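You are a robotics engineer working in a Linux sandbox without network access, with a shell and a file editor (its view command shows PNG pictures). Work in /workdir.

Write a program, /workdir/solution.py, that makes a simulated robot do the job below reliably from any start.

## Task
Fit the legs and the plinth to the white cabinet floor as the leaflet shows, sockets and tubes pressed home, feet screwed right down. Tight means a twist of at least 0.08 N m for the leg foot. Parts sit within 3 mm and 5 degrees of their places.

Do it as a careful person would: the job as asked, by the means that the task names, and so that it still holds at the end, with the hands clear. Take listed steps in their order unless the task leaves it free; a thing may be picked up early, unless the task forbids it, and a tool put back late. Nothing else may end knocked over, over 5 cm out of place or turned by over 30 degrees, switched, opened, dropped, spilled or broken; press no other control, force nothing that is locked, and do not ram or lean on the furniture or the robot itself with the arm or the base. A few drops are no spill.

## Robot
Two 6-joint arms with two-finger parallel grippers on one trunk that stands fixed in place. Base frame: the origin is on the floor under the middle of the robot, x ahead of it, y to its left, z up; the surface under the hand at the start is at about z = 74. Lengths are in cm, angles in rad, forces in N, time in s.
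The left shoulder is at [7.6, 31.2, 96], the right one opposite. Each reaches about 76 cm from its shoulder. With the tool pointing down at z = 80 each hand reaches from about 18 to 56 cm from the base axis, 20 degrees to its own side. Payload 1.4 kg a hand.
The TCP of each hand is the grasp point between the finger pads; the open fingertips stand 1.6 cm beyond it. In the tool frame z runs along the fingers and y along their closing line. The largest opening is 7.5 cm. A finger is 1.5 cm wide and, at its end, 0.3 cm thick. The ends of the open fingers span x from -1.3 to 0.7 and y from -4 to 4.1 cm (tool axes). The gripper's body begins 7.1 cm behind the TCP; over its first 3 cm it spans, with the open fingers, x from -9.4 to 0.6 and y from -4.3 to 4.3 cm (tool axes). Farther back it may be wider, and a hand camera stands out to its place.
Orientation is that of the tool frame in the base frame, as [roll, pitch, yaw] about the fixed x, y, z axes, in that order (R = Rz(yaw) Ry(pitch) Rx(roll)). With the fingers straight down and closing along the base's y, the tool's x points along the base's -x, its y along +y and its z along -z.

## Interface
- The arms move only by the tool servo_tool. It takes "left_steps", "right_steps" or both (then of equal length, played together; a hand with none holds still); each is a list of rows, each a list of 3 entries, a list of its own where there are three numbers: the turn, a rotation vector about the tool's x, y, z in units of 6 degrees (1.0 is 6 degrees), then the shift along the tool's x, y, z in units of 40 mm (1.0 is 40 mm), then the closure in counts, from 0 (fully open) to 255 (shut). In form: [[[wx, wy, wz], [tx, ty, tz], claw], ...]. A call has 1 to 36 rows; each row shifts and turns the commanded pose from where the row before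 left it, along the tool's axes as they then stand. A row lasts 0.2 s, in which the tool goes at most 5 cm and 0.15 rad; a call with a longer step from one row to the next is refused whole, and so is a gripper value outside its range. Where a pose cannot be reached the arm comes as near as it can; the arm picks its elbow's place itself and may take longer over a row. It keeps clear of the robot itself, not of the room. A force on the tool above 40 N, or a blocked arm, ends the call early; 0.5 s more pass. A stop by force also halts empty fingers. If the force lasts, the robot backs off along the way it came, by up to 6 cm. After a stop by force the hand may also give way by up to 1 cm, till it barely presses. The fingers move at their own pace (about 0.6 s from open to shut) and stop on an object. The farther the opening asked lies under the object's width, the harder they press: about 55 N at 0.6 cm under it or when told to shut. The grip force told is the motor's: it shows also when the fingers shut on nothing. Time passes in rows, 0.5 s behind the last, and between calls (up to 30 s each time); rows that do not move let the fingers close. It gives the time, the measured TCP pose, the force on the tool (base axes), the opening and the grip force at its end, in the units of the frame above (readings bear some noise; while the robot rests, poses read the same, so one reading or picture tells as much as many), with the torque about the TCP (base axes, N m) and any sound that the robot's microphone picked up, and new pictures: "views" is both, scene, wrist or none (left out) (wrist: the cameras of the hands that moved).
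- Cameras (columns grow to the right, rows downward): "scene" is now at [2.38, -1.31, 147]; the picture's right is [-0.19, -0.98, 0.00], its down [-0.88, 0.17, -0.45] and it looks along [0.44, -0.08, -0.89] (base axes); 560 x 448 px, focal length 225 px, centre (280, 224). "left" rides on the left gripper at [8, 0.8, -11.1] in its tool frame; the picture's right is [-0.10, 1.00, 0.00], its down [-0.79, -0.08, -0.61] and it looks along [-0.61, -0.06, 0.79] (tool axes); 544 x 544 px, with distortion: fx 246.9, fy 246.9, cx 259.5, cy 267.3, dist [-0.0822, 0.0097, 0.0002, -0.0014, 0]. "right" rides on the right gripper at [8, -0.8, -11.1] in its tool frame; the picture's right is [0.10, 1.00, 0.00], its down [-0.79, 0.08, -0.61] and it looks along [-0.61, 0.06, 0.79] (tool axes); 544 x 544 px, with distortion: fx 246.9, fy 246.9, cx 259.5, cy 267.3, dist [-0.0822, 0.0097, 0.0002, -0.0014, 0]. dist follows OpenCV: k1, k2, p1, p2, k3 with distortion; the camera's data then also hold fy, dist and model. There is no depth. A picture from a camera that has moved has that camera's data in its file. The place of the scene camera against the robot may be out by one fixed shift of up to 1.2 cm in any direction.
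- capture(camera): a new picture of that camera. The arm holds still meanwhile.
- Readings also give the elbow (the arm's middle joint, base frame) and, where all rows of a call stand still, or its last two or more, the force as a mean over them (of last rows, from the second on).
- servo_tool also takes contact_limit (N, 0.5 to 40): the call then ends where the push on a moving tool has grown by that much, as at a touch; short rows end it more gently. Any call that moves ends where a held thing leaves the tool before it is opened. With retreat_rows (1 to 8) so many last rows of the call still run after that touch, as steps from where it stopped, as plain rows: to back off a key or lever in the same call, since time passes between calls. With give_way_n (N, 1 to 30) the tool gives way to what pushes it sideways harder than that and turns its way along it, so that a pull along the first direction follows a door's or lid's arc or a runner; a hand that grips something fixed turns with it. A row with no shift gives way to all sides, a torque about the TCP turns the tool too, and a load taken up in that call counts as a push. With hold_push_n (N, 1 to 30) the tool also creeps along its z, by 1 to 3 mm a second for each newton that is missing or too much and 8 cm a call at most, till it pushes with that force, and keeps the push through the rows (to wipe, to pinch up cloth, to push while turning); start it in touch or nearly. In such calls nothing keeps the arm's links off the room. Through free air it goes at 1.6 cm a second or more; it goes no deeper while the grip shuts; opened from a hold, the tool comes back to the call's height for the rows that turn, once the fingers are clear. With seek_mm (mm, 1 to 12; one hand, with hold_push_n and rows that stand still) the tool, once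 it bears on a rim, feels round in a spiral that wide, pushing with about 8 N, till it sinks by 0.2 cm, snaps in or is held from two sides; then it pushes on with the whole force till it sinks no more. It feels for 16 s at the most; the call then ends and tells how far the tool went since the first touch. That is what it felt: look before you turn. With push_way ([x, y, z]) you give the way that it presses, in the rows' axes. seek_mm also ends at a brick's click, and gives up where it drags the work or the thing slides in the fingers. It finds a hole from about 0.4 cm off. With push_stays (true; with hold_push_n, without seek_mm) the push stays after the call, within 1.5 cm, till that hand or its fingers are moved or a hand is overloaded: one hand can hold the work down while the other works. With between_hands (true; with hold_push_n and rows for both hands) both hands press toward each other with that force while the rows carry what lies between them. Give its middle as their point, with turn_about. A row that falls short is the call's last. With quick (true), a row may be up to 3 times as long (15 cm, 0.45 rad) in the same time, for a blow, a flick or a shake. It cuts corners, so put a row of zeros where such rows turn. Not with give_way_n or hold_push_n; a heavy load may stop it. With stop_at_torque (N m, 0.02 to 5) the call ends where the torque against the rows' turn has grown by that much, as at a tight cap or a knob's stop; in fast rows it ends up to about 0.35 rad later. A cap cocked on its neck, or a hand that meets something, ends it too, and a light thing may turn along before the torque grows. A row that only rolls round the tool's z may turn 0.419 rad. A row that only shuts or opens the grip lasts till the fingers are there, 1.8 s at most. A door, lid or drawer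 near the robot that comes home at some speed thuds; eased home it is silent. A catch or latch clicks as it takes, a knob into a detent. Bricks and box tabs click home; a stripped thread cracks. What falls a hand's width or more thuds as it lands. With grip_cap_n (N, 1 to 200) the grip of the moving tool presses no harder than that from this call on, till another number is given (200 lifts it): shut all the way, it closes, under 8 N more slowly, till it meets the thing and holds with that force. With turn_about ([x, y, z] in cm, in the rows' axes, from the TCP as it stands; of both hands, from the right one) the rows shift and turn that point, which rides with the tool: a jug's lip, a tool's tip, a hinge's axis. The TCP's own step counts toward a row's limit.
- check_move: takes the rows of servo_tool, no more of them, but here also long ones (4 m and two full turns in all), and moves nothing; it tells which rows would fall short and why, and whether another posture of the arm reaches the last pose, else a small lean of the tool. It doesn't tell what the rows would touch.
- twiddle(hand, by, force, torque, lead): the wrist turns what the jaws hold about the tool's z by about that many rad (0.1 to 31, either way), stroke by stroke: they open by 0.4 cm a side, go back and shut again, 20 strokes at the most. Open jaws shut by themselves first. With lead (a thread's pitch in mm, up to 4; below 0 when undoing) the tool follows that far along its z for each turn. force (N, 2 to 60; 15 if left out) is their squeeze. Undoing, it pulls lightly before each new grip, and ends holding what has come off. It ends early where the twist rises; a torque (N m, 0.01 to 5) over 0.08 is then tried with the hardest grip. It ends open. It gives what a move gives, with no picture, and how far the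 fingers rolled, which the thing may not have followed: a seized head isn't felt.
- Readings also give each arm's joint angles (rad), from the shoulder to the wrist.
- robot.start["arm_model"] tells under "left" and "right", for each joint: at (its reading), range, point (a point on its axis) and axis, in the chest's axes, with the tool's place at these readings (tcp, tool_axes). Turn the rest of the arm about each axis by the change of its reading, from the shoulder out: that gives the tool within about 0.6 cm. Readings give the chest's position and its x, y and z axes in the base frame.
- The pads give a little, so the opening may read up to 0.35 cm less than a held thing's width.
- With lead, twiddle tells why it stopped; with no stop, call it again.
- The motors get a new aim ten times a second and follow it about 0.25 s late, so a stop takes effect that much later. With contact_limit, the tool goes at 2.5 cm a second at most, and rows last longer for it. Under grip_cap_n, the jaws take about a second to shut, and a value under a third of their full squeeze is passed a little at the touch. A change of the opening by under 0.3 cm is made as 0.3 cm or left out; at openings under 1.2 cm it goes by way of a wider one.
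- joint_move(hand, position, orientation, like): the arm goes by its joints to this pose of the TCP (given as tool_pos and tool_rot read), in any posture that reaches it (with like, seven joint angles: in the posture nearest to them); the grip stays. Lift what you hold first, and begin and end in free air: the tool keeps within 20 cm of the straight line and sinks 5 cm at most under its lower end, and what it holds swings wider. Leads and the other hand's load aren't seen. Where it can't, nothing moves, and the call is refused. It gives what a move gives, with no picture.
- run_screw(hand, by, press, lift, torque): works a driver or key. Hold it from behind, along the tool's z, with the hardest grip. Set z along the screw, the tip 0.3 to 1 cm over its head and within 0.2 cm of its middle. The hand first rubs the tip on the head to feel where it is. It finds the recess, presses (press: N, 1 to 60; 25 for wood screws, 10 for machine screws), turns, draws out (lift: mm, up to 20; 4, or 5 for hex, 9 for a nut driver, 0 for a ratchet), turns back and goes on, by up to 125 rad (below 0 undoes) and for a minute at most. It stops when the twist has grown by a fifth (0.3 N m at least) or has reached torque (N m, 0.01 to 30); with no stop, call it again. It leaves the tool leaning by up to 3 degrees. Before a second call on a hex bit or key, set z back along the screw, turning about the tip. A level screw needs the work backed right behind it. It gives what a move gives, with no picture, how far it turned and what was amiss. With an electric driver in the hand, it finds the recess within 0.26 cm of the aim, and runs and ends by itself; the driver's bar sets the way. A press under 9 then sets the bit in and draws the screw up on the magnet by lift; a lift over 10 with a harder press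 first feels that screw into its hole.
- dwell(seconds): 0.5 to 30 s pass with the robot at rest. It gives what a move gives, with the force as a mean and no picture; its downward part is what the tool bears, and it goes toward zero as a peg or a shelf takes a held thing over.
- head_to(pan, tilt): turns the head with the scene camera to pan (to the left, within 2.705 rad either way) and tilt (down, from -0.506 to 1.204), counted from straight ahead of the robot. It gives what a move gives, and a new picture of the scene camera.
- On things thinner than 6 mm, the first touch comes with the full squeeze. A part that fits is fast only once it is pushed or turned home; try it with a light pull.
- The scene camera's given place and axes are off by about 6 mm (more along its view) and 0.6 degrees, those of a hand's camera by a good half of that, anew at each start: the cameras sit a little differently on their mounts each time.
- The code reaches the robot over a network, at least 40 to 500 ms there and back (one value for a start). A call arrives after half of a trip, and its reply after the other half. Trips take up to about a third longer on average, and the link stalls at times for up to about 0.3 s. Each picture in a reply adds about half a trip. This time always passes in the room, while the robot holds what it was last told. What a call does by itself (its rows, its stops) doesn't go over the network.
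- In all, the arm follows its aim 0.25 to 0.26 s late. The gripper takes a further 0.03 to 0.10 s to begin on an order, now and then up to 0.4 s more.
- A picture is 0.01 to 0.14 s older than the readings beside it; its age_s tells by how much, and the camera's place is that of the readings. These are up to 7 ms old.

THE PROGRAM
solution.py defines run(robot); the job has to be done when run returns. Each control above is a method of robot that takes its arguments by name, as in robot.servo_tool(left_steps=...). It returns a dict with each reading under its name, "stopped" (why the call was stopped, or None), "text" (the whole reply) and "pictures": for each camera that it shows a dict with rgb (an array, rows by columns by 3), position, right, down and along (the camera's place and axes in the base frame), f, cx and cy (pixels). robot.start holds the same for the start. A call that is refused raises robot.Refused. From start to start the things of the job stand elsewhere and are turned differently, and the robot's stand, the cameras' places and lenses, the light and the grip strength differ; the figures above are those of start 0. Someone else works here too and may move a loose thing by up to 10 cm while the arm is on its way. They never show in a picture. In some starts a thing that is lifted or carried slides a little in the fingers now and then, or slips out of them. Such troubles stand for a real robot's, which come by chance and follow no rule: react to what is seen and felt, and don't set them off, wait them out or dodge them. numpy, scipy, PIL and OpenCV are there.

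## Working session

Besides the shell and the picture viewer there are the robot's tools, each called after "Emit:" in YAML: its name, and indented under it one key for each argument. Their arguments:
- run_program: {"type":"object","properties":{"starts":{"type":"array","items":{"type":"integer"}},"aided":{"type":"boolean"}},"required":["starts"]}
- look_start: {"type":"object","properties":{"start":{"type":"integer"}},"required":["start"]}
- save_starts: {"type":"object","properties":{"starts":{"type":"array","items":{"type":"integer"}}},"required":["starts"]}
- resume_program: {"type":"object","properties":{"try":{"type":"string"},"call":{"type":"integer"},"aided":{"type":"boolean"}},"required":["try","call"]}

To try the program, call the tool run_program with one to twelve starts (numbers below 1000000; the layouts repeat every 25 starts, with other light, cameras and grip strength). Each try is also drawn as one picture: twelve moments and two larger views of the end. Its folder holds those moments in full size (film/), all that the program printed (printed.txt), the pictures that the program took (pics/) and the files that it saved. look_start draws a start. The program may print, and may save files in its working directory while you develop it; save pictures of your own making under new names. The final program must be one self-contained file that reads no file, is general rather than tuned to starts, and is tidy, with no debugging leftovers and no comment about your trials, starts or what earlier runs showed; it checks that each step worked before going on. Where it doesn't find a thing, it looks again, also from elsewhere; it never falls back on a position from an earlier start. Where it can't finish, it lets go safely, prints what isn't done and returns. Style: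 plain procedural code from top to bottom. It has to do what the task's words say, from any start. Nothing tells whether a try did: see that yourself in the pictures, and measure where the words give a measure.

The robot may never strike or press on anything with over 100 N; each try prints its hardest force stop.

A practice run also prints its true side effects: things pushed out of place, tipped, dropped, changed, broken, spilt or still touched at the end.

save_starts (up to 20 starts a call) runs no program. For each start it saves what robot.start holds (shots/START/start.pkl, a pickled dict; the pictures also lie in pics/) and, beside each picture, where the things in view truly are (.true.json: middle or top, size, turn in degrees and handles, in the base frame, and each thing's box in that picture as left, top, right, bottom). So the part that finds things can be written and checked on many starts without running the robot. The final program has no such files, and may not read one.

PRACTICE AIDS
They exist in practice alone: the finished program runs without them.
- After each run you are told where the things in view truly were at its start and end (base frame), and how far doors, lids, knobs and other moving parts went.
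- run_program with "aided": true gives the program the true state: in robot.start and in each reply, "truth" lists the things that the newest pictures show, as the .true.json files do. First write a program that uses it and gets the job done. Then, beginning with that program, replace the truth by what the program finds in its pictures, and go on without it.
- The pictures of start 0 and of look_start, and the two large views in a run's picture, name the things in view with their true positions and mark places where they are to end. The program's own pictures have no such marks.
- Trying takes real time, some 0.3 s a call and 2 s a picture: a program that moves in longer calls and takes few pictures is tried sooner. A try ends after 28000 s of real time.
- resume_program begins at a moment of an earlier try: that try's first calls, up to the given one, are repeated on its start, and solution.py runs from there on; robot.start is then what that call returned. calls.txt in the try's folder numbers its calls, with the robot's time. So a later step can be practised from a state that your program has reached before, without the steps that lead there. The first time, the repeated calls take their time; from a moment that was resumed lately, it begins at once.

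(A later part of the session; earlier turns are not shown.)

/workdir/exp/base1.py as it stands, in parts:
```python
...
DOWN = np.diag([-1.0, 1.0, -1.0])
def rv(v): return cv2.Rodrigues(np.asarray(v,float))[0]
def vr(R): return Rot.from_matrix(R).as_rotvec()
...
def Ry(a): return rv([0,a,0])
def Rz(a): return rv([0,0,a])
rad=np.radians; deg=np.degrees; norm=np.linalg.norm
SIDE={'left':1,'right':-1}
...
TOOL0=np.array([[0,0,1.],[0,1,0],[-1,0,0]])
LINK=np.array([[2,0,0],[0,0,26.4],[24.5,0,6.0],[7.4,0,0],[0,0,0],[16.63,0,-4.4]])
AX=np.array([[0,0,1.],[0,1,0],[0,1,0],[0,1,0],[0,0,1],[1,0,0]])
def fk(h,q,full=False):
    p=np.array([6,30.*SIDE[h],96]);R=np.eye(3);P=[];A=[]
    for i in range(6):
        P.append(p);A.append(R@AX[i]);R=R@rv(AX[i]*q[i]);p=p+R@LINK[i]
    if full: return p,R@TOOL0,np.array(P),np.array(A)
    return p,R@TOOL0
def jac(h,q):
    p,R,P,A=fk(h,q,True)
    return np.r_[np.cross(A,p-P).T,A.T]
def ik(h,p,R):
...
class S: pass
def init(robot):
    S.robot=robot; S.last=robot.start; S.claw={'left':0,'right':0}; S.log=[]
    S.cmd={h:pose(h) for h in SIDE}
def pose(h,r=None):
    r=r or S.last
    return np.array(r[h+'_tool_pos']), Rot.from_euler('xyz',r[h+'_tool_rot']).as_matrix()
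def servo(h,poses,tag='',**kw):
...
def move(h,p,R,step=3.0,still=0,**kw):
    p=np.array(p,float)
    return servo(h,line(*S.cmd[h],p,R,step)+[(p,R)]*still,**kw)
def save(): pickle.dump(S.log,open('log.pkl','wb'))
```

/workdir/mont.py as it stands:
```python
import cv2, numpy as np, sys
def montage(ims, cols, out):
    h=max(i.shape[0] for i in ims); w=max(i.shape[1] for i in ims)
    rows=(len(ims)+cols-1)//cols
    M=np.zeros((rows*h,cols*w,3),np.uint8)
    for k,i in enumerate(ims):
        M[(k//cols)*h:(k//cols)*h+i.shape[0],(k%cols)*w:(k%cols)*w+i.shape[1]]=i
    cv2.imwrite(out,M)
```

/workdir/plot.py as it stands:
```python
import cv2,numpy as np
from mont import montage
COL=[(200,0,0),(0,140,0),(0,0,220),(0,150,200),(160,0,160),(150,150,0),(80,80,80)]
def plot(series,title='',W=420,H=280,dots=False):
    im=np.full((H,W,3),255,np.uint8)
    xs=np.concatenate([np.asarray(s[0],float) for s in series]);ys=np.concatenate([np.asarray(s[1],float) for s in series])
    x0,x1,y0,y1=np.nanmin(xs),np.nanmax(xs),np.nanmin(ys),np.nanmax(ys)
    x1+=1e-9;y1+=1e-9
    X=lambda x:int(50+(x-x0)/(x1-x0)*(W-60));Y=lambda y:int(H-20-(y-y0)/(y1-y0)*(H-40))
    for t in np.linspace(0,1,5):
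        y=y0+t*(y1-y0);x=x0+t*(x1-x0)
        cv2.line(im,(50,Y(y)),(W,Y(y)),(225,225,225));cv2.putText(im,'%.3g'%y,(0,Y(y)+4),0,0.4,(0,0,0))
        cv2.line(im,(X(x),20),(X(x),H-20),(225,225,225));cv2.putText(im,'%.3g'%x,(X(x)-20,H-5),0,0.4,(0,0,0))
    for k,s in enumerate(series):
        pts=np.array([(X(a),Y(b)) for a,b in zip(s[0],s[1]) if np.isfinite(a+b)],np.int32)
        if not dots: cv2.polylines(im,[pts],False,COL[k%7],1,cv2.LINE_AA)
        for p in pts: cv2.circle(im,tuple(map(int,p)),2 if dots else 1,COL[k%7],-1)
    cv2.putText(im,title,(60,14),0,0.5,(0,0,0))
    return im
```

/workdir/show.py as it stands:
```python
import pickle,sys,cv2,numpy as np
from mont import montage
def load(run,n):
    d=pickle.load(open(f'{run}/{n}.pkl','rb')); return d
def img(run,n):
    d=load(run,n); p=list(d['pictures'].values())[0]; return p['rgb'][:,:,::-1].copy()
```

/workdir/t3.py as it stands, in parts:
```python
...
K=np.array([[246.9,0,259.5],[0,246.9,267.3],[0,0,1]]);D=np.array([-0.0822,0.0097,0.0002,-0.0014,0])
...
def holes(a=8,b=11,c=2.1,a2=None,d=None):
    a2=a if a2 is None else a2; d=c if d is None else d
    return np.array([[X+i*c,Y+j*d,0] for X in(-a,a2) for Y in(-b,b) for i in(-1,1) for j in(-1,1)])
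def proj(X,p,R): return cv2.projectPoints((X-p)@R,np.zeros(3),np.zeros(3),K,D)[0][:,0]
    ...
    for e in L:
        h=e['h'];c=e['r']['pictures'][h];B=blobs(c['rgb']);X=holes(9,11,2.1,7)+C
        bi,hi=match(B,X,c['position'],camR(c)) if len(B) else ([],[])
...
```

```bash
cd /workdir; cat > t4.py <<'E'
import t3
from t3 import *
out=pickle.load(open('cal.pkl','rb'))
np.set_printoptions(precision=3)
for s,h in [(0,'left'),(10,'left'),(10,'right'),(8,'right')]:
  O=[o for o in out[s] if len(o['hi'])>=12 and o['h']==h and len(set(o['hi']))==len(o['hi'])][:14]
  X0=holes(7,10.5,2.1)
  for free in (0,1):
    def res(x):
        X=X0.copy();X[:,:2]+=x[:32].reshape(16,2);r=[x[:32]*.05]
        K[0,0]=K[1,1]=246.9+x[32];K[0,2]=259.5+x[33];K[1,2]=267.3+x[34];D[0]=-0.0822+x[35]*.01;D[1]=.0097+x[36]*.01
        r.append(x[32:37]*(.01 if free else 100))
        for k,o in enumerate(O):
            y=x[37+6*k:43+6*k]
            r.append((proj(X[o['hi']]+o['C'],o['p']+y[:3],rv(y[3:])@o['R'])-o['uv']).ravel())
        return np.concatenate(r)
    f=least_squares(res,np.zeros(37+6*len(O)),max_nfev=20)
    f=least_squares(res,f.x,loss='soft_l1',f_scale=.3,max_nfev=30)
    print(s,h,len(O),f.x[32:37],np.median(abs(f.fun[37:])),np.std(f.fun[37:]))
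  print((X0[:,:2]+f.x[:32].reshape(16,2)).T)
E
python3 t4.py 2>&1 | grep -v Warn
```

```text
0 left 14 [-0. -0. -0.  0.  0.] 0.03504874615606468 1.1675524535979032
0 left 14 [ 0.282 -1.769  0.458 -0.111  0.048] 0.032484280674069055 1.1446567527759992
[[ -9.044  -9.009  -4.823  -4.793  -8.892  -8.865  -4.682  -4.658   4.721   4.744   8.933   8.961   4.843   4.862   9.038   9.06 ]
 [-12.483  -8.263 -12.515  -8.289   8.607  12.815   8.577  12.783 -12.581  -8.355 -12.612  -8.387   8.505  12.72    8.475  12.678]]
10 left 14 [ 0. -0. -0. -0. -0.] 0.027946503132298517 0.047985202541201075
10 left 14 [-0.087 -0.586 -0.768  0.019 -0.011] 0.025631746631631813 0.04023280195859632
[[ -9.003  -9.003  -4.781  -4.782  -9.009  -9.01   -4.782  -4.783   4.773   4.777   9.001   9.006   4.783   4.784   9.011   9.017]
 [-12.679  -8.449 -12.677  -8.457   8.446  12.673   8.447  12.675 -12.674  -8.452 -12.673  -8.452   8.451  12.689   8.452  12.678]]
10 right 12 [ 0. -0. -0. -0. -0.] 0.034320003073602834 0.8986580809718099
10 right 12 [-0.255 -0.854 -0.661 -0.124  0.042] 0.027335473619132244 0.8950696271082202
[[ -9.003  -9.003  -4.78   -4.779  -9.003  -9.005  -4.776  -4.778   4.775   4.778   9.001   9.001   4.775   4.791   9.006   9.   ]
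 [-12.681  -8.458 -12.68   -8.455   8.449  12.679   8.456  12.679 -12.678  -8.454 -12.676  -8.45    8.454  12.667   8.458  12.689]]
8 right 14 [ 0. -0. -0. -0. -0.] 0.033447407820403896 0.05011647938699573
8 right 14 [-0.128 -0.78  -0.815 -0.034  0.017] 0.025856605670782074 0.035017223013986375
[[ -9.008  -9.005  -4.781  -4.782  -9.007  -9.005  -4.779  -4.781   4.779   4.778   9.009   9.006   4.782   4.788   9.001   9.004]
 [-12.677  -8.452 -12.678  -8.451   8.448  12.674   8.449  12.677 -12.678  -8.45  -12.678  -8.452   8.452  12.681   8.456  12.676]]
```

```bash
cd /workdir; sed -i 's/X=holes(9,11,2.1,7)+C/X=holes(8.5,10.5,2.1,5.2)+C/' t3.py; python3 t3.py >/dev/null; cat > t5.py <<'E'
from t3 import *
out=pickle.load(open('cal.pkl','rb'))
X=holes(8.5,10.5,2.1,5.2)
for s in out:
  for o in out[s]:
    o['ok']=False
    if len(o['hi'])<7: continue
    res=lambda y:(proj(X[o['hi']]+o['C'],o['p']+y[:3],rv(y[3:])@o['R'])-o['uv']).ravel()
    f=least_squares(res,np.zeros(6))
    o['ok']=np.abs(f.fun).max()<.4
    o['pt']=o['p']+f.x[:3];o['Rt']=rv(f.x[3:])@o['R']
    tp,tR=o['tool'];dR=rv(f.x[3:]);o['tt']=(o['pt']+dR@(tp-o['p']),dR@tR)
    if s==0 and o['ok'] and o['h']=='right': 
        Z=Rz(-o['q'][0]); print(o['q'],Z@(o['tt'][0]-tp),deg(Z@f.x[3:]))
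  print(s,sum(o['ok'] for o in out[s]))
pickle.dump(out,open('cal2.pkl','wb'))
for s in out:
  for h in SIDE:
    O=[o for o in out[s] if o['ok'] and o['h']==h]
    def res(x):
        r=[]
        for o in O:
            q=ik(h,*o['tool']);p,R=fk(h,q+x[:6]);tp,tR=o['tool']
            cp=p+R@(tR.T@(o['p']-tp)+x[6:9]);cR=R@rv(x[9:12])@tR.T@o['R']
            r.append(np.r_[cp-o['pt'],deg(vr(cR@o['Rt'].T))*.5])
        return np.array(r).ravel()
    f=least_squares(res,np.zeros(12));print(s,h,deg(f.x[:6]),f.x[6:9],deg(f.x[9:]),f.fun.reshape(-1,6).std(0)*[1,1,1,2,2,2])
E
python3 t5.py
```

```text
[ 0.51  0.77 -0.5   1.25  0.01 -1.4 ] [-0.03  0.25 -0.09] [-1.6  -0.58 -0.66]
[ 0.21  1.04 -0.84  1.37  0.07 -1.43] [ 0.11  0.13 -0.09] [-1.31 -0.73 -0.73]
[ 0.66  0.19  0.53  0.36 -0.31  0.18] [ 0.03 -0.17 -0.04] [-1.2  -0.65 -1.02]
[ 0.25  0.02  0.42  0.7  -0.05 -0.8 ] [-0.01  0.16 -0.08] [-0.8  -0.84 -0.95]
[ 0.01  0.32  0.19  0.65  0.34 -0.05] [ 0.04  0.08 -0.11] [-0.85 -0.5  -0.94]
[ 0.16  0.05  0.66  0.43 -0.01  0.57] [ 0.1  -0.23 -0.09] [-0.8  -0.72 -1.14]
[ 0.17  0.56 -0.05  1.02  0.23  1.29] [ 0.13 -0.4  -0.3 ] [-1.71 -0.56 -0.83]
[ 0.16  0.14  0.52  0.51  0.23 -0.73] [-0.02  0.14 -0.09] [-0.74 -0.46 -1.  ]
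[ 0.27  0.43 -0.22  1.29 -0.1  -1.02] [ 0.11  0.1  -0.01] [-1.04 -0.86 -0.93]
[ 0.45  0.28  0.44  0.27 -0.06 -0.47] [-0.01 -0.12 -0.03] [-1.02 -0.49 -1.29]
[0.2  0.26 0.36 0.41 0.02 1.46] [-0.07 -0.14 -0.18] [-1.07 -0.47 -1.04]
[ 0.19  0.3   0.54  0.    0.1  -0.4 ] [-0.    0.17  0.09] [-0.42 -0.58 -1.19]
[ 0.38  0.08  0.76  0.04 -0.19  1.36] [-0.07 -0.34  0.03] [-0.79 -0.69 -1.27]
[ 0.51  0.24  0.35  0.69 -0.19 -0.58] [ 0.06 -0.07  0.03] [-1.37 -0.85 -1.13]
[ 0.26 -0.03  0.82  0.12 -0.17 -0.19] [0.03 0.04 0.03] [-0.65 -0.9  -0.95]
[ 0.68  0.37  0.16  0.9  -0.44 -0.56] [ 0.12  0.02 -0.01] [-1.46 -1.01 -0.89]
[ 0.08  1.03 -0.96  1.45  0.28  0.62] [ 0.29 -0.04 -0.28] [-1.6  -0.55 -0.61]
[ 0.57  0.96 -0.59  1.1  -0.29  0.89] [ 0.15 -0.12 -0.26] [-1.6  -0.57 -0.55]
[ 0.76  0.53  0.11  0.68 -0.29 -0.64] [ 0.04 -0.06 -0.15] [-1.55 -0.49 -1.01]
[ 0.05  0.54 -0.06  0.73  0.39  0.85] [ 0.12  0.   -0.25] [-1.25 -0.22 -0.93]
[ 0.17  0.09  0.45  0.82  0.32 -1.43] [-0.07 -0.01 -0.07] [-0.95 -0.34 -1.06]
[ 0.75  0.54  0.02  0.68 -0.38 -0.96] [-0.    0.11 -0.07] [-1.16 -0.62 -0.7 ]
[ 0.37  0.55  0.12  0.62 -0.35  1.57] [-0.04 -0.14  0.07] [-1.47 -0.81 -0.71]
[ 0.58  0.76 -0.73  1.38 -0.34 -1.15] [-0.02  0.24 -0.06] [-1.65 -1.17 -0.92]
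[ 0.53  0.76 -0.47  1.31 -0.35  0.51] [ 0.27  0.04 -0.16] [-1.71 -0.96 -0.34]
[ 0.53  0.41 -0.09  0.81 -0.21 -0.42] [ 0.07  0.02 -0.07] [-1.29 -0.66 -1.32]
[ 0.47  0.46  0.03  0.85  0.04 -0.54] [ 0.13  0.11 -0.02] [-1.53 -0.66 -0.86]
[ 0.23  0.46  0.24  0.67 -0.22  1.54] [-0.   -0.12 -0.01] [-1.18 -0.76 -0.62]
[ 0.39  0.26  0.25  0.63 -0.2  -0.57] [ 0.01 -0.05 -0.06] [-1.   -0.77 -1.23]
[ 0.05  0.18  0.37  0.5   0.49 -0.41] [-0.02  0.1  -0.14] [-0.76 -0.2  -0.97]
0 59
10 57
8 60
0 left [ 0.53  0.01  0.56  0.41 -0.41 69.58] [ -7.75 -12.08   0.43] [ -0.26   0.23 -70.04] [0.1  0.08 0.09 0.18 0.17 0.19]
0 right [ 0.5  -0.45  1.06 -1.13 -1.56 12.78] [-0.57 -2.46  0.04] [  0.04  -0.08 -11.76] [0.08 0.07 0.07 0.22 0.13 0.18]
10 left [  -1.21    0.14    0.11   -0.92    3.18 -163.08] [-24.42   1.49   0.47] [  0.48   0.52 165.76] [0.11 0.1  0.1  0.3  0.19 0.24]
10 right [-1.18  2.11 -2.68  4.62 -1.04 57.37] [-6.55 -9.9   0.28] [ -0.61  -0.6  -58.19] [0.19 0.35 0.25 0.38 0.41 0.24]
8 left [ -0.45  -0.74   1.1   -1.59   0.9  -38.94] [-3.11  7.42 -0.19] [ 0.15 -0.09 37.67] [0.08 0.12 0.07 0.23 0.19 0.19]
8 right [-0.76  1.91 -2.21  2.86  0.48 74.78] [-10.77 -11.44   0.29] [ -0.24   0.31 -80.49] [0.17 0.21 0.2  0.19 0.25 0.23]
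```

```bash
cd /workdir; cat > t6.py <<'E'
from t3 import *
out=pickle.load(open('cal2.pkl','rb'))
def grav(h,q):
    p,R,P,A=fk(h,q,True)
    cs=[(P[1]+P[2])/2,(P[2]+P[3])/2,(P[3]+P[4])/2,P[4]+R[:,2]*2,P[4]+R[:,2]*8];ms=[1.47,.98,.47,.4,.7]
    return np.array([sum(m*np.cross(c-P[j],[0,0,-9.81])@A[j]/100 for k,(c,m) in enumerate(zip(cs,ms)) if k+1>=j) for j in range(6)])
def fk2(h,q,dl,da):
    p=np.array([6,30.*SIDE[h],96]);R=np.eye(3)
    for i in range(6):
        p=p+R@dl[i];R=R@rv(da[i])@rv(AX[i]*q[i]);p=p+R@LINK[i]
    return p,R@TOOL0
import sys
for terms in ['g','s','b','B','l','a','gb','gbs','gbB','gbl','gba']:
 tot=[]
 for s in out:
  for h in SIDE:
    O=[o for o in out[s] if o['ok'] and o['h']==h]
    for o in O: o['q2']=ik(h,*o['tool']);o['g']=grav(h,o['q2'])
    def pred(x):
        r=[]
        for o in O:
            q=o['q2'];p,R=fk2(h,q+x[:6]+x[12:18]*o['g']+x[18:24]*q+x[24:30]*np.clip((o['qc']-q)/.005,-1,1),x[30:48].reshape(6,3),x[48:66].reshape(6,3));tp,tR=o['tool']
            cp=p+R@(tR.T@(o['p']-tp)+x[6:9]);cR=R@rv(x[9:12])@tR.T@o['R']
            r.append(np.r_[cp-o['pt'],deg(vr(cR@o['Rt'].T))*.5])
        return np.array(r).ravel()
    sig=np.zeros(66);sig[:6]=.04;sig[6:9]=.3;sig[9:12]=.006
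    if 'g' in terms: sig[12:18]=.01
    if 's' in terms: sig[18:24]=.02
    if 'b' in terms: sig[24:30]=.01
    if 'B' in terms: sig[30:33]=.3;sig[48:51]=.01
    if 'l' in terms: sig[30:48]=.3
    if 'a' in terms: sig[48:66]=.01
    I=np.where(sig>0)[0]
    def full(z): x=np.zeros(66);x[I]=z*sig[I];return x
    f=least_squares(lambda z:np.r_[pred(full(z))/.05,z],np.zeros(len(I)),max_nfev=3);x=full(f.x)
    e=pred(x).reshape(-1,6).std(0)*[1,1,1,2,2,2];tot.append(e)
    if terms in('gb','gbs'): print(s,h,deg(x[:6]),x[6:9],deg(x[9:12]),'g',deg(x[12:18]),'s',deg(x[18:24]),'b',deg(x[24:30]),e)
 print(terms,np.mean(tot,0).round(3).tolist())
E
python3 t6.py
```

```text
g [0.122, 0.167, 0.125, 0.26, 0.234, 0.21]
s [0.118, 0.147, 0.119, 0.259, 0.234, 0.206]
b [0.104, 0.131, 0.123, 0.261, 0.198, 0.134]
B [0.096, 0.128, 0.103, 0.209, 0.229, 0.179]
l [0.092, 0.121, 0.089, 0.208, 0.215, 0.207]
a [0.112, 0.149, 0.119, 0.198, 0.218, 0.176]
0 left [ 0.46 -0.57  0.26  0.   -0.35 -0.47] [-0.2  -0.26  0.35] [-0.27  0.   -0.04] g [-0.    0.04  0.12  0.16  0.15 -0.  ] s [0. 0. 0. 0. 0. 0.] b [-0.14 -0.12 -0.04 -0.05 -0.09 -0.12] [0.09 0.05 0.09 0.11 0.13 0.14]
0 right [ 0.51 -0.75  0.84 -1.18 -1.52  1.01] [-0.17  0.03  0.02] [ 0.04 -0.12  0.01] g [ 0.    0.04  0.04  0.11 -0.61 -0.  ] s [0. 0. 0. 0. 0. 0.] b [-0.14 -0.08 -0.03 -0.05 -0.11 -0.1 ] [0.07 0.04 0.05 0.17 0.11 0.1 ]
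10 left [-1.74  0.44 -0.73 -1.08  3.2   2.21] [-0.24 -0.05  0.28] [ 0.31 -0.22  0.06] g [0.   0.02 0.09 0.07 0.04 0.  ] s [0. 0. 0. 0. 0. 0.] b [-0.22 -0.08 -0.   -0.02 -0.07 -0.09] [0.14 0.1  0.1  0.36 0.27 0.15]
10 right [-1.07  2.59 -1.6   3.9  -0.87 -0.72] [-0.2   0.01  0.08] [ 0.02 -0.36 -0.02] g [ 0.   -0.05 -0.13  0.08  0.06  0.  ] s [0. 0. 0. 0. 0. 0.] b [-0.26 -0.04  0.22 -0.04 -0.06 -0.03] [0.14 0.32 0.2  0.47 0.36 0.19]
8 left [-0.61 -1.2   0.07 -1.68  0.95 -1.43] [-0.04  0.01 -0.23] [ 0.15 -0.1   0.07] g [-0.    0.06  0.15  0.34  0.16 -0.  ] s [0. 0. 0. 0. 0. 0.] b [-0.18 -0.1  -0.05 -0.05 -0.15 -0.08] [0.05 0.09 0.05 0.18 0.14 0.08]
8 right [-0.56  1.96 -0.84  2.09  0.62 -5.25] [-0.09  0.1   0.02] [-0.09  0.06 -0.15] g [-0.   -0.   -0.14  0.12 -0.   -0.  ] s [0. 0. 0. 0. 0. 0.] b [-0.21 -0.11  0.12 -0.01 -0.1  -0.  ] [0.13 0.2  0.2  0.2  0.19 0.16]
gb [0.104, 0.133, 0.115, 0.247, 0.199, 0.136]
0 left [ 0.78 -0.38  0.67  0.66 -0.34 -0.51] [-0.19 -0.24  0.4 ] [-0.28  0.03 -0.03] g [-0.    0.05  0.03 -0.16  0.36 -0.  ] s [ 0.41 -0.52 -0.6  -0.63  0.17 -0.08] b [-0.16 -0.12 -0.   -0.02 -0.09 -0.08] [0.08 0.04 0.09 0.11 0.11 0.13]
0 right [ 0.44 -1.22  0.62 -0.63 -1.52  1.01] [-0.16  0.02  0.08] [ 0.02 -0.1   0.01] g [ 0.    0.11  0.08 -0.26 -0.05 -0.  ] s [ 0.22 -0.45 -0.06 -0.4   0.4   0.  ] b [-0.15 -0.08 -0.03 -0.03 -0.11 -0.11] [0.07 0.04 0.05 0.15 0.09 0.09]
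10 left [-1.78  0.33 -0.68 -1.05  3.2   2.21] [-0.24 -0.05  0.27] [ 0.3  -0.22  0.06] g [ 0.    0.05  0.08  0.06  0.01 -0.  ] s [-0.05 -0.26 -0.06 -0.04 -0.1  -0.04] b [-0.21 -0.08  0.   -0.02 -0.06 -0.07] [0.14 0.1  0.1  0.36 0.26 0.15]
10 right [-0.52  1.77 -1.85  3.39 -0.88 -0.7 ] [-0.18 -0.02  0.06] [ 0.01 -0.37 -0.01] g [-0.    0.08 -0.14  0.15  0.03 -0.  ] s [-0.67 -0.39  0.92  0.68 -0.26 -0.  ] b [-0.19 -0.06  0.16 -0.07 -0.04 -0.04] [0.16 0.27 0.19 0.43 0.41 0.24]
8 left [-0.42 -1.29  0.43 -1.57  0.96 -1.45] [-0.03  0.02 -0.21] [ 0.15 -0.1   0.07] g [ 0.    0.09  0.07  0.38  0.18 -0.  ] s [ 0.28 -0.33 -0.18 -0.1   0.06 -0.07] b [-0.2  -0.09 -0.04 -0.05 -0.16 -0.05] [0.06 0.07 0.05 0.17 0.14 0.08]
8 right [-0.37  1.6  -0.91  1.96  0.62 -5.24] [-0.08  0.11  0.02] [-0.09  0.06 -0.15] g [ 0.    0.06 -0.15  0.1   0.   -0.  ] s [-0.33 -0.34  0.51  0.22 -0.01  0.08] b [-0.19 -0.1   0.09 -0.01 -0.1  -0.03] [0.13 0.18 0.18 0.19 0.19 0.18]
gbs [0.106, 0.116, 0.111, 0.235, 0.201, 0.146]
gbB [0.075, 0.09, 0.076, 0.166, 0.157, 0.088]
gbl [0.075, 0.089, 0.067, 0.166, 0.136, 0.133]
gba [0.093, 0.119, 0.084, 0.167, 0.148, 0.095]
```

```bash
cd /workdir; cat > t7.py <<'E'
from t3 import *
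exec(open('t6.py').read().split('import sys')[0])
np.set_printoptions(precision=2)
for s in out:
  for h in SIDE:
    O=[o for o in out[s] if o['ok'] and o['h']==h]
    for o in O: o['q2']=ik(h,*o['tool']);o['g']=grav(h,o['q2']);o['J']=jac(h,o['q2']);o['b']=np.clip((o['qc']-o['q2'])/.005,-1,1)
    e=np.array([np.r_[o['tt'][0]-o['tool'][0],vr(o['tt'][1]@o['tool'][1].T)] for o in O])
    print(s,h,'raw mean',e.mean(0)*[1,1,1,57,57,57],'sd',e.std(0)*[1,1,1,57,57,57])
    def fit(name,cols,rows):
        A=np.array([cols(o)[rows] for o in O]);w=np.array([1/.05]*3+[1/.0015]*3)[rows]
        A2=(A*w[None,:,None]).reshape(-1,A.shape[2]);y=(e[:,rows]*w).ravel()
        x=np.linalg.solve(A2.T@A2+np.eye(A.shape[2]),A2.T@y)
        r=e[:,rows]-A@x
        # leave one out
        lo=[]
        for k in range(len(O)):
            m=np.repeat(np.arange(len(O))!=k,len(rows));xx=np.linalg.solve(A2[m].T@A2[m]+np.eye(A.shape[2]),A2[m].T@y[m]);lo.append(e[k,rows]-A[k]@xx)
        print('   ',name,(np.array(lo)**2).mean(0)**.5*np.array([1,1,1,57,57,57])[rows]);return x
    def mount(o):
        R=o['tool'][1];d=o['tool'][0]-o['p'];return np.block([[R*.3,np.cross(R.T,d).T*.006],[R*0,R*.006]])
    base=lambda o:np.c_[o['J']*.04,mount(o),o['J']*o['b']*.003,o['J']*o['g']*.003]
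    def B(o):
        d=o['tool'][0]-[6,30*SIDE[h],90];I=np.eye(3);return np.block([[I*1,np.cross(I,d).T*.02],[I*0,I*.02]])
    def harm(o,k=1): return np.c_[o['J']*np.sin(k*o['q2'])*.01,o['J']*np.cos(k*o['q2'])*.01]
    def links(o):
        c=[];R=np.eye(3)
        for i in range(6):
            R=R@rv(AX[i]*o['q2'][i]);c.append(np.r_[R,R*0])
        return np.hstack(c)
    fit('rot',base,[3,4,5])
    fit('rotB',lambda o:np.c_[base(o),B(o)],[3,4,5])
    fit('rotBh',lambda o:np.c_[base(o),B(o),harm(o),harm(o,2)],[3,4,5])
    x=fit('allB',lambda o:np.c_[base(o),B(o)],list(range(6)));print('      ',deg(x[:6]*.04),deg(x[12:24]*.003),x[24:27],deg(x[27:]*.02))
    fit('allBh',lambda o:np.c_[base(o),B(o),harm(o),harm(o,2)],list(range(6)))
    fit('allBl',lambda o:np.c_[base(o),B(o),links(o)],list(range(6)))
E
python3 t7.py
```

```text
0 left raw mean [ 0.1   0.34 -0.73  0.48  1.01  0.77] sd [0.29 0.17 0.18 0.23 0.32 0.26]
    rot [0.1  0.08 0.16]
    rotB [0.06 0.07 0.07]
    rotBh [0.06 0.06 0.07]
    allB [0.05 0.04 0.03 0.05 0.07 0.06]
       [ 0.15  0.49 -0.18  0.56 -0.97 -1.18] [-0.18 -0.09 -0.01 -0.05 -0.15 -0.09  0.    0.04  0.01  0.25  0.26  0.  ] [ 0.19  0.39 -0.14] [ 0.17 -1.05  0.04]
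    allBh [0.05 0.04 0.03 0.05 0.06 0.07]
    allBl [0.05 0.04 0.03 0.05 0.07 0.07]
0 right raw mean [ 0.05  0.01 -0.08 -0.83 -1.02 -0.92] sd [0.1  0.15 0.1  0.3  0.4  0.23]
    rot [0.2  0.13 0.11]
    rotB [0.07 0.11 0.06]
    rotBh [0.05 0.11 0.06]
    allB [0.05 0.04 0.04 0.07 0.1  0.06]
       [ 0.31  0.34  0.25 -0.79 -1.1   1.04] [-0.17 -0.06 -0.02 -0.04 -0.12 -0.07  0.    0.03  0.06  0.2   0.3   0.  ] [ 0.04 -0.   -0.2 ] [-0.08 -1.1   0.08]
    allBh [0.05 0.04 0.04 0.05 0.09 0.06]
    allBl [0.05 0.04 0.04 0.07 0.1  0.06]
10 left raw mean [ 0.38 -0.7  -0.41  1.97 -2.92 -2.99] sd [0.16 0.25 0.22 0.49 0.59 0.55]
    rot [0.2  0.13 0.18]
    rotB [0.1  0.09 0.06]
    rotBh [0.09 0.1  0.07]
    allB [0.04 0.04 0.04 0.09 0.09 0.06]
       [-0.37 -0.02 -0.02 -0.56  2.2   3.17] [-0.17 -0.08 -0.01 -0.07 -0.12 -0.09  0.    0.05  0.01  0.34  0.17  0.  ] [-0.21 -0.72 -0.24] [ 0.18 -1.08 -0.09]
    allBh [0.04 0.04 0.05 0.1  0.1  0.07]
    allBl [0.04 0.04 0.05 0.09 0.08 0.06]
10 right raw mean [ 0.57 -1.   -0.44 -3.18  1.74 -0.4 ] sd [0.28 0.28 0.37 0.44 0.81 0.27]
    rot [0.18 0.11 0.13]
    rotB [0.1  0.11 0.06]
    rotBh [0.1  0.12 0.07]
    allB [0.07 0.05 0.04 0.1  0.1  0.06]
       [ 0.37  0.1  -0.13  3.98 -0.99  0.76] [-0.19 -0.09 -0.01 -0.07 -0.11 -0.1   0.    0.04  0.03  0.43  0.36 -0.  ] [ 1.73 -0.05 -0.57] [ 0.05 -0.77  0.09]
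    allBh [0.08 0.06 0.04 0.1  0.1  0.07]
    allBl [0.07 0.06 0.04 0.1  0.1  0.06]
8 left raw mean [-0.03 -0.37  0.33 -0.52 -1.25  0.97] sd [0.14 0.13 0.09 0.34 0.3  0.14]
    rot [0.12 0.1  0.1 ]
    rotB [0.08 0.08 0.04]
    rotBh [0.08 0.09 0.05]
    allB [0.03 0.04 0.03 0.08 0.08 0.04]
       [ 0.03 -0.07 -0.42 -1.13  0.32 -0.85] [-0.18 -0.08 -0.02 -0.08 -0.16 -0.08  0.    0.04  0.04  0.38  0.25 -0.  ] [-0.43 -0.17 -0.12] [ 0.08 -0.63  0.01]
    allBh [0.03 0.04 0.03 0.08 0.08 0.05]
    allBl [0.03 0.04 0.03 0.08 0.08 0.04]
8 right raw mean [ 0.22 -0.4  -0.67 -2.27  1.64  4.61] sd [0.13 0.23 0.28 1.52 1.12 0.26]
    rot [0.16 0.12 0.18]
    rotB [0.08 0.09 0.05]
    rotBh [0.08 0.1  0.05]
    allB [0.03 0.04 0.04 0.08 0.09 0.05]
       [-0.29  0.25  0.06  2.    1.18 -4.94] [-0.2  -0.09 -0.01 -0.03 -0.13 -0.08  0.    0.04  0.07  0.48  0.37 -0.  ] [ 1.16  0.2  -0.36] [-0.21 -0.92 -0.07]
    allBh [0.03 0.04 0.03 0.08 0.09 0.05]
    allBl [0.04 0.04 0.04 0.08 0.09 0.05]
```

```bash
cd /workdir
cat > exp/e4.py <<'E'
BAND=np.array([8,32,19,21,23,15])*1e-3
def qm(h): return ik(h,*pose(h))
def jgo(h,qs,**kw): return servo(h,[fk(h,q) for q in qs],**kw)
def rep(h,tag,q0):
    p,R=fk(h,q0);print(tag,((qm(h)-q0)*1000).round(),(pose(h)[0]-p)*10,S.last[h+'_force'],S.last.get(h+'_mean force'),S.last[h+'_moment'],S.last['clock'])
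def sync(h,p,R):
    S.last=S.robot.joint_move(hand=h,position=list(p),orientation=Rot.from_matrix(R).as_euler('xyz').tolist());S.cmd[h]=(np.array(p,float),R)
def shake(h,q0,hi=1.35,lo=.6,n=14):
    jgo(h,[q0+BAND*a*(-1)**i*[1,1,-1,-1,-1,1] for i,a in enumerate(np.linspace(hi,lo,n))]+[q0])
def run(robot):
    init(robot); rng=np.random.default_rng(1); h='right'
    move('left',[28,45,100],DOWN)
    for k in range(6):
        p=np.array([42,0,84])+rng.uniform(-5,5,3);R=Rz(.6)@Ry(rad(-rng.uniform(10,50)))@DOWN
        if k==3: sync(h,p,R)
        else: move(h,p,R)
        q0=ik(h,p,R);rep(h,'plain',q0)
        shake(h,q0);rep(h,' shake',q0)
        shake(h,q0,1.3,.7,7);rep(h,' shake7',q0)
        move(h,p+rng.uniform(-3,3,3),R);move(h,p,R)
        for it in range(3):
            e=q0-qm(h);jgo(h,[np.where(abs(e)>.003,q0+np.sign(e)*BAND*.8,q0)]*2);rep(h,'  comp',q0)
    for tilt in (0,45):
        R=Rz(.6)@Ry(rad(-tilt))@DOWN;S.claw[h]=255
        move(h,[40,-3,81],R);move(h,[40,-3,75.5],R,step=.5);q1=qm(h);rep(h,'touch',ik(h,*S.cmd[h]))
        KP=np.array([80,80,80,10,10,10]);J=jac(h,q1)[:3]/100
        for F in (5,10,15,20,25):
            q=q1+J.T@[0,0,-F]/KP;move(h,*fk(h,q),step=.7);shake(h,q,1.2,.6,6);move(h,*fk(h,q),still=4);rep(h,f'F{F}',q);print('     moved',pose(h)[0]-fk(h,q1)[0],(qm(h)-q1)*1000,'tau',J.T@[0,0,-F])
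        move(h,*fk(h,q1));move(h,[40,-3,81],R)
    q0=ik(h,*S.cmd[h]);shake(h,q0);rep(h,'before',q0)
    r=move(h,[40,-3,72],R,step=.5,contact_limit=5);print(r['text'][:600]);pm=pose(h);S.cmd[h]=pm
    move(h,[40,-3,81],R);shake(h,q0);rep(h,'after stop',q0)
    sync(h,*fk(h,q0));shake(h,q0);rep(h,'after sync',q0)
    print(robot.check_move(right_steps=[[[0,0,0],[0,0,20],0]])['text'])
    print(robot.check_move(right_steps=[[[0,0,0],[0,0,0],0]]))
    S.claw[h]=0
    move('left',[42,8,93],Rz(-1.3)@Ry(rad(-70))@DOWN)
    for yaw in (-1.2,-.6,.15,.9,1.6):
        move(h,[42,-12,85],Rz(yaw)@DOWN,still=2,views='both',tag='g')
    S.claw[h]=255;move(h,[42,-12,85],Rz(1.6)@DOWN,still=5,views='both',tag='g')
    save()
E
cat exp/base1.py exp/e4.py > solution.py
```

```text
(no output)
```

Emit:
run_program:
  starts: [10]

```text
start 10: the program ran to its end; ended at 175 s after 102 calls; force stops 0; side effects: none; picture: runs/006_start10/film.png
truly, at the start (base frame, cm): plinth clip middle [44.0, -47.9, 75.7], turned -18.0 degrees; plinth clip middle [47.7, -33.3, 75.7], turned -8.0 degrees; plinth board middle [39.0, -40.6, 78.9], turned -180.0 degrees; leg socket middle [31.0, 22.8, 75.6], turned -96.0 degrees; leg tube middle [54.5, 25.9, 75.6], turned -113.0 degrees; leg foot middle [28.1, -49.6, 75.7], turned -59.0 degrees; leg socket middle [31.8, 37.1, 75.6], turned -142.0 degrees; leg tube middle [47.8, 24.5, 78.2], turned -80.0 degrees; leg foot middle [62.9, -16.0, 75.7], turned 160.0 degrees; leg socket middle [39.7, 23.7, 75.6], turned -67.0 degrees; leg tube middle [63.2, 41.0, 75.6], turned 159.0 degrees; leg foot middle [50.6, -24.9, 75.7], turned 115.0 degrees; leg socket middle [48.0, 37.4, 75.6], turned 138.0 degrees; leg tube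 middle [54.2, 51.8, 75.6], turned -155.0 degrees; leg foot middle [21.4, -10.7, 75.7], turned -75.0 degrees; cabinet floor middle [39.5, 1.0, 74.9], turned -90.0 degrees
truly, at the end (base frame, cm): plinth clip middle [47.7, -33.3, 75.7], turned -8.0 degrees; plinth board middle [39.0, -40.6, 78.9], turned -180.0 degrees; leg socket middle [31.0, 22.8, 75.6], turned -96.0 degrees; leg tube middle [54.5, 25.9, 75.6], turned -113.0 degrees; leg foot middle [28.1, -49.6, 75.7], turned -59.0 degrees; leg socket middle [31.8, 37.1, 75.6], turned -142.0 degrees; leg tube middle [47.8, 24.5, 78.2], turned -80.0 degrees; leg foot middle [62.9, -16.0, 75.7], turned 160.0 degrees; leg socket middle [39.7, 23.7, 75.6], turned -67.0 degrees; leg tube middle [63.2, 41.0, 75.6], turned 159.0 degrees; leg foot middle [50.6, -24.9, 75.7], turned 115.0 degrees; leg socket middle [48.0, 37.4, 75.6], turned 138.0 degrees; leg tube middle [54.2, 51.8, 75.6], turned -155.0 degrees; leg foot middle [21.4, -10.7, 75.7], turned -75.0 degrees; cabinet floor middle [39.5, 1.0, 74.9], turned -90.0 degrees; leaflet middle [74.6, 12.2, 87.3], turned -97.0 degrees
.11] 111.6
F5 [ -2. -27. -19. -84.   2.  -1.] [23.28 18.3  28.21] [0.6, -0.7, 2.7] [0.22, -0.1, 3.01] [0.17, -0.07, 0.01] 116.3
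     moved [0.15 0.1  0.13] [-1.78  0.32 -1.01 -7.57  4.09 -1.08] tau [ 0.    2.15  1.46  0.76  0.02 -0.  ]
F10 [  -1.  -50.  -37. -155.    2.    1.] [44.89 36.52 49.28] [2.2, 0.2, 7.0] [1.04, 0.56, 7.61] [0.07, 0.0, 0.01] 121.8
     moved [-0.04  0.05 -0.12] [-0.77  3.99 -0.22 -3.13  5.87  0.21] tau [ 0.    4.31  2.93  1.52  0.04 -0.01]
F15 [  -1.  -74.  -55. -227.    3.    2.] [68.75 55.7  67.61] [1.7, 0.8, 11.1] [0.47, 0.83, 10.4] [0.14, -0.17, 0.0] 127.2
     moved [-0.15 -0.02 -0.29] [-1.47  6.3  -0.1   1.28  8.33  1.55] tau [ 0.    6.46  4.39  2.28  0.06 -0.01]
F20 [   2.  -98.  -70. -297.    4.    5.] [90.9  76.29 80.51] [1.4, 0.7, 15.8] [1.15, 0.65, 15.52] [0.15, -0.11, 0.03] 132.7
     moved [-0.54 -0.04 -0.63] [ 2.14  9.83  3.52  6.9  11.95  3.53] tau [ 0.    8.61  5.85  3.04  0.08 -0.01]
F25 [   3. -119.  -88. -372.    3.    8.] [116.23  97.59  90.38] [0.2, 0.8, 20.7] [0.35, 0.47, 19.71] [0.13, -0.22, 0.0] 138.2
     moved [-0.69 -0.05 -0.89] [ 3.44 15.6   3.38  8.14 12.97  6.27] tau [ 0.   10.77  7.32  3.8   0.1  -0.01]
before [ -2.  16.  13. -16.   3.  -3.] [-3.  -3.  -8.1] [-0.3, -1.2, -4.4] None [0.08, -0.14, 0.01] 145.0
STOPPED  stopped in row 5 (right hand): the force on the tool changed by as much as was asked; the commanded pose now lies on the row's line, as far along as the tool got
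clock: 146.6
left_tool_pos: [28.01, 45.34, 100.19]
left_tool_rot: [3.122, 0.009, -3.133]
left_force: [0.0, 0.1, -0.3]
left_moment: [0.0, 0.02, 0.02]
left_gripper_width: 7.5
left_grip_force: 0.1
left_joint angles: [-0.52, 0.115, 0.0, 1.616, 1.393, 1.583, -0.511]
left_elbow: [10.41, 32.51, 122.2]
right_tool_pos: [39.83, -3.23, 79.79]
right_tool_rot: [-3.14, 0.779, -2.54]
right_force: [1.2, 0.8, -3.1]
right_moment: [0.03, -0.03, -0.03]
right_gripper_width: 0.0
right_grip_force: 44.0
right_joint angles: [0.686, 0.457, 0.0, 2.248, -0.34, 1.63, 0.059]
right_elbow: [16.57, -21.3, 119.7]
right joints 
after stop [-1.  1.  8.  3.  2. -2.] [-2.8 -2.8 -3.4] [2.6, 0.6, -1.4] None [0.05, -0.03, 0.05] 151.3
after sync [-0.  3.  5.  2. -2. -1.] [-2.1 -2.2 -3.2] [0.2, -0.1, 0.3] None [-0.08, 0.05, -0.01] 155.8
right hand would fall short: row 1 (row 1: the arm is stretched; short by 49.6 cm and 0.0 rad; no clear posture reaches the last pose from here)
{'stopped': None, 'text': 'every row is in reach', 'every row is in reach': '', 'pictures': {}}
```

```bash
cd /workdir; head -48 runs/006_start10/printed.txt | cut -c1-150; cat > t.py <<'E'
from show import *
L=[e for e in pickle.load(open('runs/006_start10/log.pkl','rb')) if e['tag']=='g']
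montage([e['r']['pictures']['left']['rgb'][::-1,::-1,::-1][140:].copy() for e in L],3,'v/a.png')
E
python3 t.py
```

```text
plain [ -4. -20.  27.  37.  24.  16.] [-11.58  -7.85  -4.52] [-6.2, -6.2, 2.3] None [-0.07, 0.18, 0.0] 5.6
 shake [-3. -1.  8.  9.  7.  6.] [-3.18 -3.35 -3.52] [0.1, -0.4, -0.4] None [0.0, 0.12, -0.04] 9.2
 shake7 [-2. -1.  6.  7.  3.  6.] [-2.48 -2.55 -2.62] [-2.7, -3.5, 0.9] None [-0.01, 0.01, 0.01] 11.5
  comp [ 1.  3.  6. 11.  3.  3.] [-3.98 -2.65 -4.82] [-6.1, -4.9, 3.6] None [-0.11, 0.16, -0.1] 14.1
  comp [ 2.  2.  4.  2. -2.  1.] [-2.18 -1.05 -2.62] [-2.5, -2.5, -0.2] None [-0.05, 0.16, 0.05] 15.2
  comp [ 3.  2.  4.  3. -2.  3.] [-2.38 -0.65 -2.52] [-2.6, -3.9, -1.2] None [0.01, -0.02, 0.01] 16.2
plain [  8.  33. -14. -47. -25.  20.] [ 6.98  6.84 -4.66] [5.7, 6.1, -4.9] None [0.07, -0.15, -0.12] 17.3
 shake [  5.  20.  -4. -19.  -6.   7.] [ 0.68  2.94 -5.06] [1.6, 2.3, -3.2] None [0.07, -0.19, -0.09] 20.9
 shake7 [  5.  19.  -4. -19.  -6.   7.] [ 0.68  2.84 -4.96] [1.9, 3.0, -3.0] None [0.06, -0.06, -0.01] 23.1
  comp [-1.  3. -2. 12. -4. -1.] [-1.12 -2.36 -2.26] [-2.2, -3.4, 3.8] None [-0.13, 0.06, 0.06] 25.8
  comp [-2.  0. -3. 12.  5. -3.] [-0.82 -1.16 -0.56] [2.7, 2.1, -3.0] None [-0.21, 0.07, -0.06] 26.8
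  comp [-2.  1. -1. 11. -1. -1.] [-1.12 -2.26 -1.76] [3.9, 3.7, 0.3] None [-0.05, 0.22, 0.07] 27.9
plain [  5. -35.  11. -73. -21.  -6.] [14.58 10.95 18.  ] [-7.2, -7.3, 1.6] None [0.0, -0.23, -0.01] 28.9
 shake [  3.  -5.   5. -15.  -7.  -3.] [1.78 1.45 1.6 ] [-4.4, -3.2, -0.8] None [0.02, -0.16, -0.02] 32.5
 shake7 [  4.  -2.   3. -13.  -7.  -1.] [1.48 1.95 1.  ] [-4.1, -2.5, -0.2] None [0.06, -0.17, 0.0] 34.7
  comp [ 2.  2.  4. -5.  3. -1.] [-1.42  0.35 -1.8 ] [-5.0, -2.7, 2.7] None [-0.06, -0.09, -0.03] 37.4
  comp [ 2.  1. -1. -0.  2. -3.] [-0.62  1.15 -0.1 ] [-5.1, -4.9, -1.3] None [0.09, -0.16, 0.02] 38.4
  comp [ 2.  2. -2. -0.  2. -3.] [-0.42  1.15 -0.2 ] [-3.1, -2.9, -1.0] None [0.04, -0.07, 0.0] 39.4
plain [ -5.  12. -30.  56.  17.   5.] [-1.94 -0.82 -2.87] [6.3, 4.2, 1.2] None [-0.06, 0.23, 0.07] 40.5
 shake [-2. 11. -1. 10.  4.  4.] [-1.74 -1.42 -5.77] [4.1, 4.4, 0.3] None [-0.03, 0.11, 0.04] 44.1
 shake7 [-0. 12. -2. 10.  1.  5.] [-1.84 -1.22 -5.87] [2.6, 1.4, -0.2] None [-0.09, 0.11, 0.0] 46.3
  comp [ -0.   0.  -3. -13.   1.   2.] [2.46 2.28 2.83] [4.9, 3.9, -2.7] None [0.16, -0.09, 0.05] 49.0
  comp [-1.  2. -4. -4.  3.  4.] [1.36 1.38 1.03] [-0.1, -1.1, -0.5] None [0.12, -0.11, 0.03] 50.0
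  comp [-1.  2.  1. -4.  3.  0.] [ 0.16  0.38 -0.57] [2.6, 2.9, 1.3] None [0.15, -0.07, -0.01] 51.2
plain [ -9. -28.  22. -71. -18. -18.] [15.43  4.51  8.99] [-8.5, -8.9, -2.5] None [0.01, -0.21, 0.04] 52.8
 shake [ -3. -10.  10. -15. -10.  -6.] [ 3.73 -0.99  2.19] [-3.4, -5.3, -0.6] None [0.05, -0.14, 0.02] 56.4
 shake7 [ -3.  -8.   8. -15.  -8.  -4.] [ 3.53 -0.29  1.99] [-1.7, -2.9, -0.5] None [0.01, -0.12, 0.02] 58.6
  comp [ 1. 13. -1.  8. -0.  4.] [-2.77 -1.79 -5.71] [10.1, 10.9, -0.6] None [-0.17, 0.04, -0.01] 61.3
  comp [ 2. 12.  0.  7. -3.  2.] [-2.57 -2.09 -5.71] [5.6, 6.5, -1.9] None [-0.09, 0.09, -0.08] 62.4
  comp [ 3. 13. -3.  5. -5.  3.] [-1.97 -0.99 -5.41] [7.3, 7.8, -2.3] None [-0.14, 0.1, -0.02] 63.4
plain [  2.  41. -20.  39. -21.  13.] [ -4.93  -5.66 -14.86] [10.5, 7.6, -1.6] None [-0.16, 0.12, -0.11] 65.1
 shake [  2.  23.   1.  12. -10.   5.] [ -4.83  -3.66 -11.56] [0.6, 0.2, -3.0] None [-0.04, 0.0, -0.11] 68.7
 shake7 [ 1. 22.  1. 11. -9.  3.] [ -4.33  -3.66 -11.06] [3.6, 2.0, -1.3] None [-0.07, 0.09, 0.0] 71.0
  comp [ 2.  2. -1. 11.  2. -2.] [-2.73 -0.56 -1.36] [-9.7, -5.3, -0.2] None [-0.17, 0.08, -0.14] 74.0
  comp [ 2. -0. -2. 12.  0. -1.] [-2.33 -0.46 -0.36] [-2.0, -0.7, 0.0] None [-0.09, 0.09, -0.05] 75.1
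  comp [ 2.  0. -2. 12.  1. -1.] [-2.23 -0.46 -0.36] [-0.9, -1.0, -0.9] [-2.17, -1.02, -0.15] [-0.08, 0.04, -0.03] 76.1
touch [ -4. -29. -23.  37.  17. -11.] [ 3.1  3.3 17.9] [2.5, 1.1, 6.8] None [-0.04, 0.18, 0.09] 80.3
F5 [ -2. -26. -12.  23.   3.  -2.] [ 3.23  1.7  14.12] [-6.7, -4.9, 4.2] [-6.93, -5.36, 4.44] [0.12, -0.08, 0.03] 84.8
     moved [ 0.01 -0.13  0.  ] [-2.32  0.23  0.07  2.74  0.19 -2.32] tau [ 0.    2.09  0.98 -0.2  -0.03 -0.  ]
F10 [ -1. -50. -25.  40.   5.   0.] [ 6.54  5.89 27.21] [0.7, 0.5, 9.1] [0.59, 0.33, 9.78] [-0.01, 0.06, 0.05] 89.7
     moved [-0.01 -0.04 -0.09] [-0.57  2.33 -0.37  0.05  0.11 -0.57] tau [ 0.    4.19  1.96 -0.4  -0.05 -0.01]
F15 [ -1. -74. -36.  58.   6.   2.] [10.53  8.98 39.85] [-1.6, -1.2, 13.6] [-1.79, -1.37, 13.87] [0.03, -0.01, 0.0] 94.5
     moved [-0.   -0.09 -0.21] [-1.02  4.52  0.61 -2.04 -1.85  0.98] tau [ 0.    6.28  2.94 -0.61 -0.08 -0.01]
F20 [  1. -95. -53.  81.   7.   2.] [14.69 13.26 52.43] [-0.6, -0.7, 19.1] [-0.97, -0.85, 18.66] [0.0, 0.01, 0.0] 99.7
     moved [-0.01 -0.05 -0.32] [ 0.6   9.54 -4.17 -0.16 -3.73  0.6 ] tau [ 0.    8.37  3.92 -0.81 -0.1  -0.02]
F25 [  -2. -124.  -57.   92.   11.    2.] [19.53 16.52 64.92] [-1.7, -1.4, 23.6] [-1.74, -0.9, 22.71] [-0.05, -0.01, -0.03] 104.5
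     moved [ 0.01 -0.14 -0.42] [-1.97  7.07  4.55 -8.52 -1.84  0.03] tau [ 0.   10.47  4.9  -1.01 -0.13 -0.02]
touch [ -6. -63. -16.  11.  11.  -2.] [13.4  9.7 29.6] [-5.0, -3.6, 16.5] None [-0.18, 0.3, 0.11] 111.6Traceback (most recent call last):
  File "/workdir/t.py", line 3, in <module>
    montage([e['r']['pictures']['left']['rgb'][::-1,::-1,::-1][140:].copy() for e in L],3,'v/a.png')
             ~~~~~~~~~~~~~~~~~~^^^^^^^^
KeyError: 'left'
```

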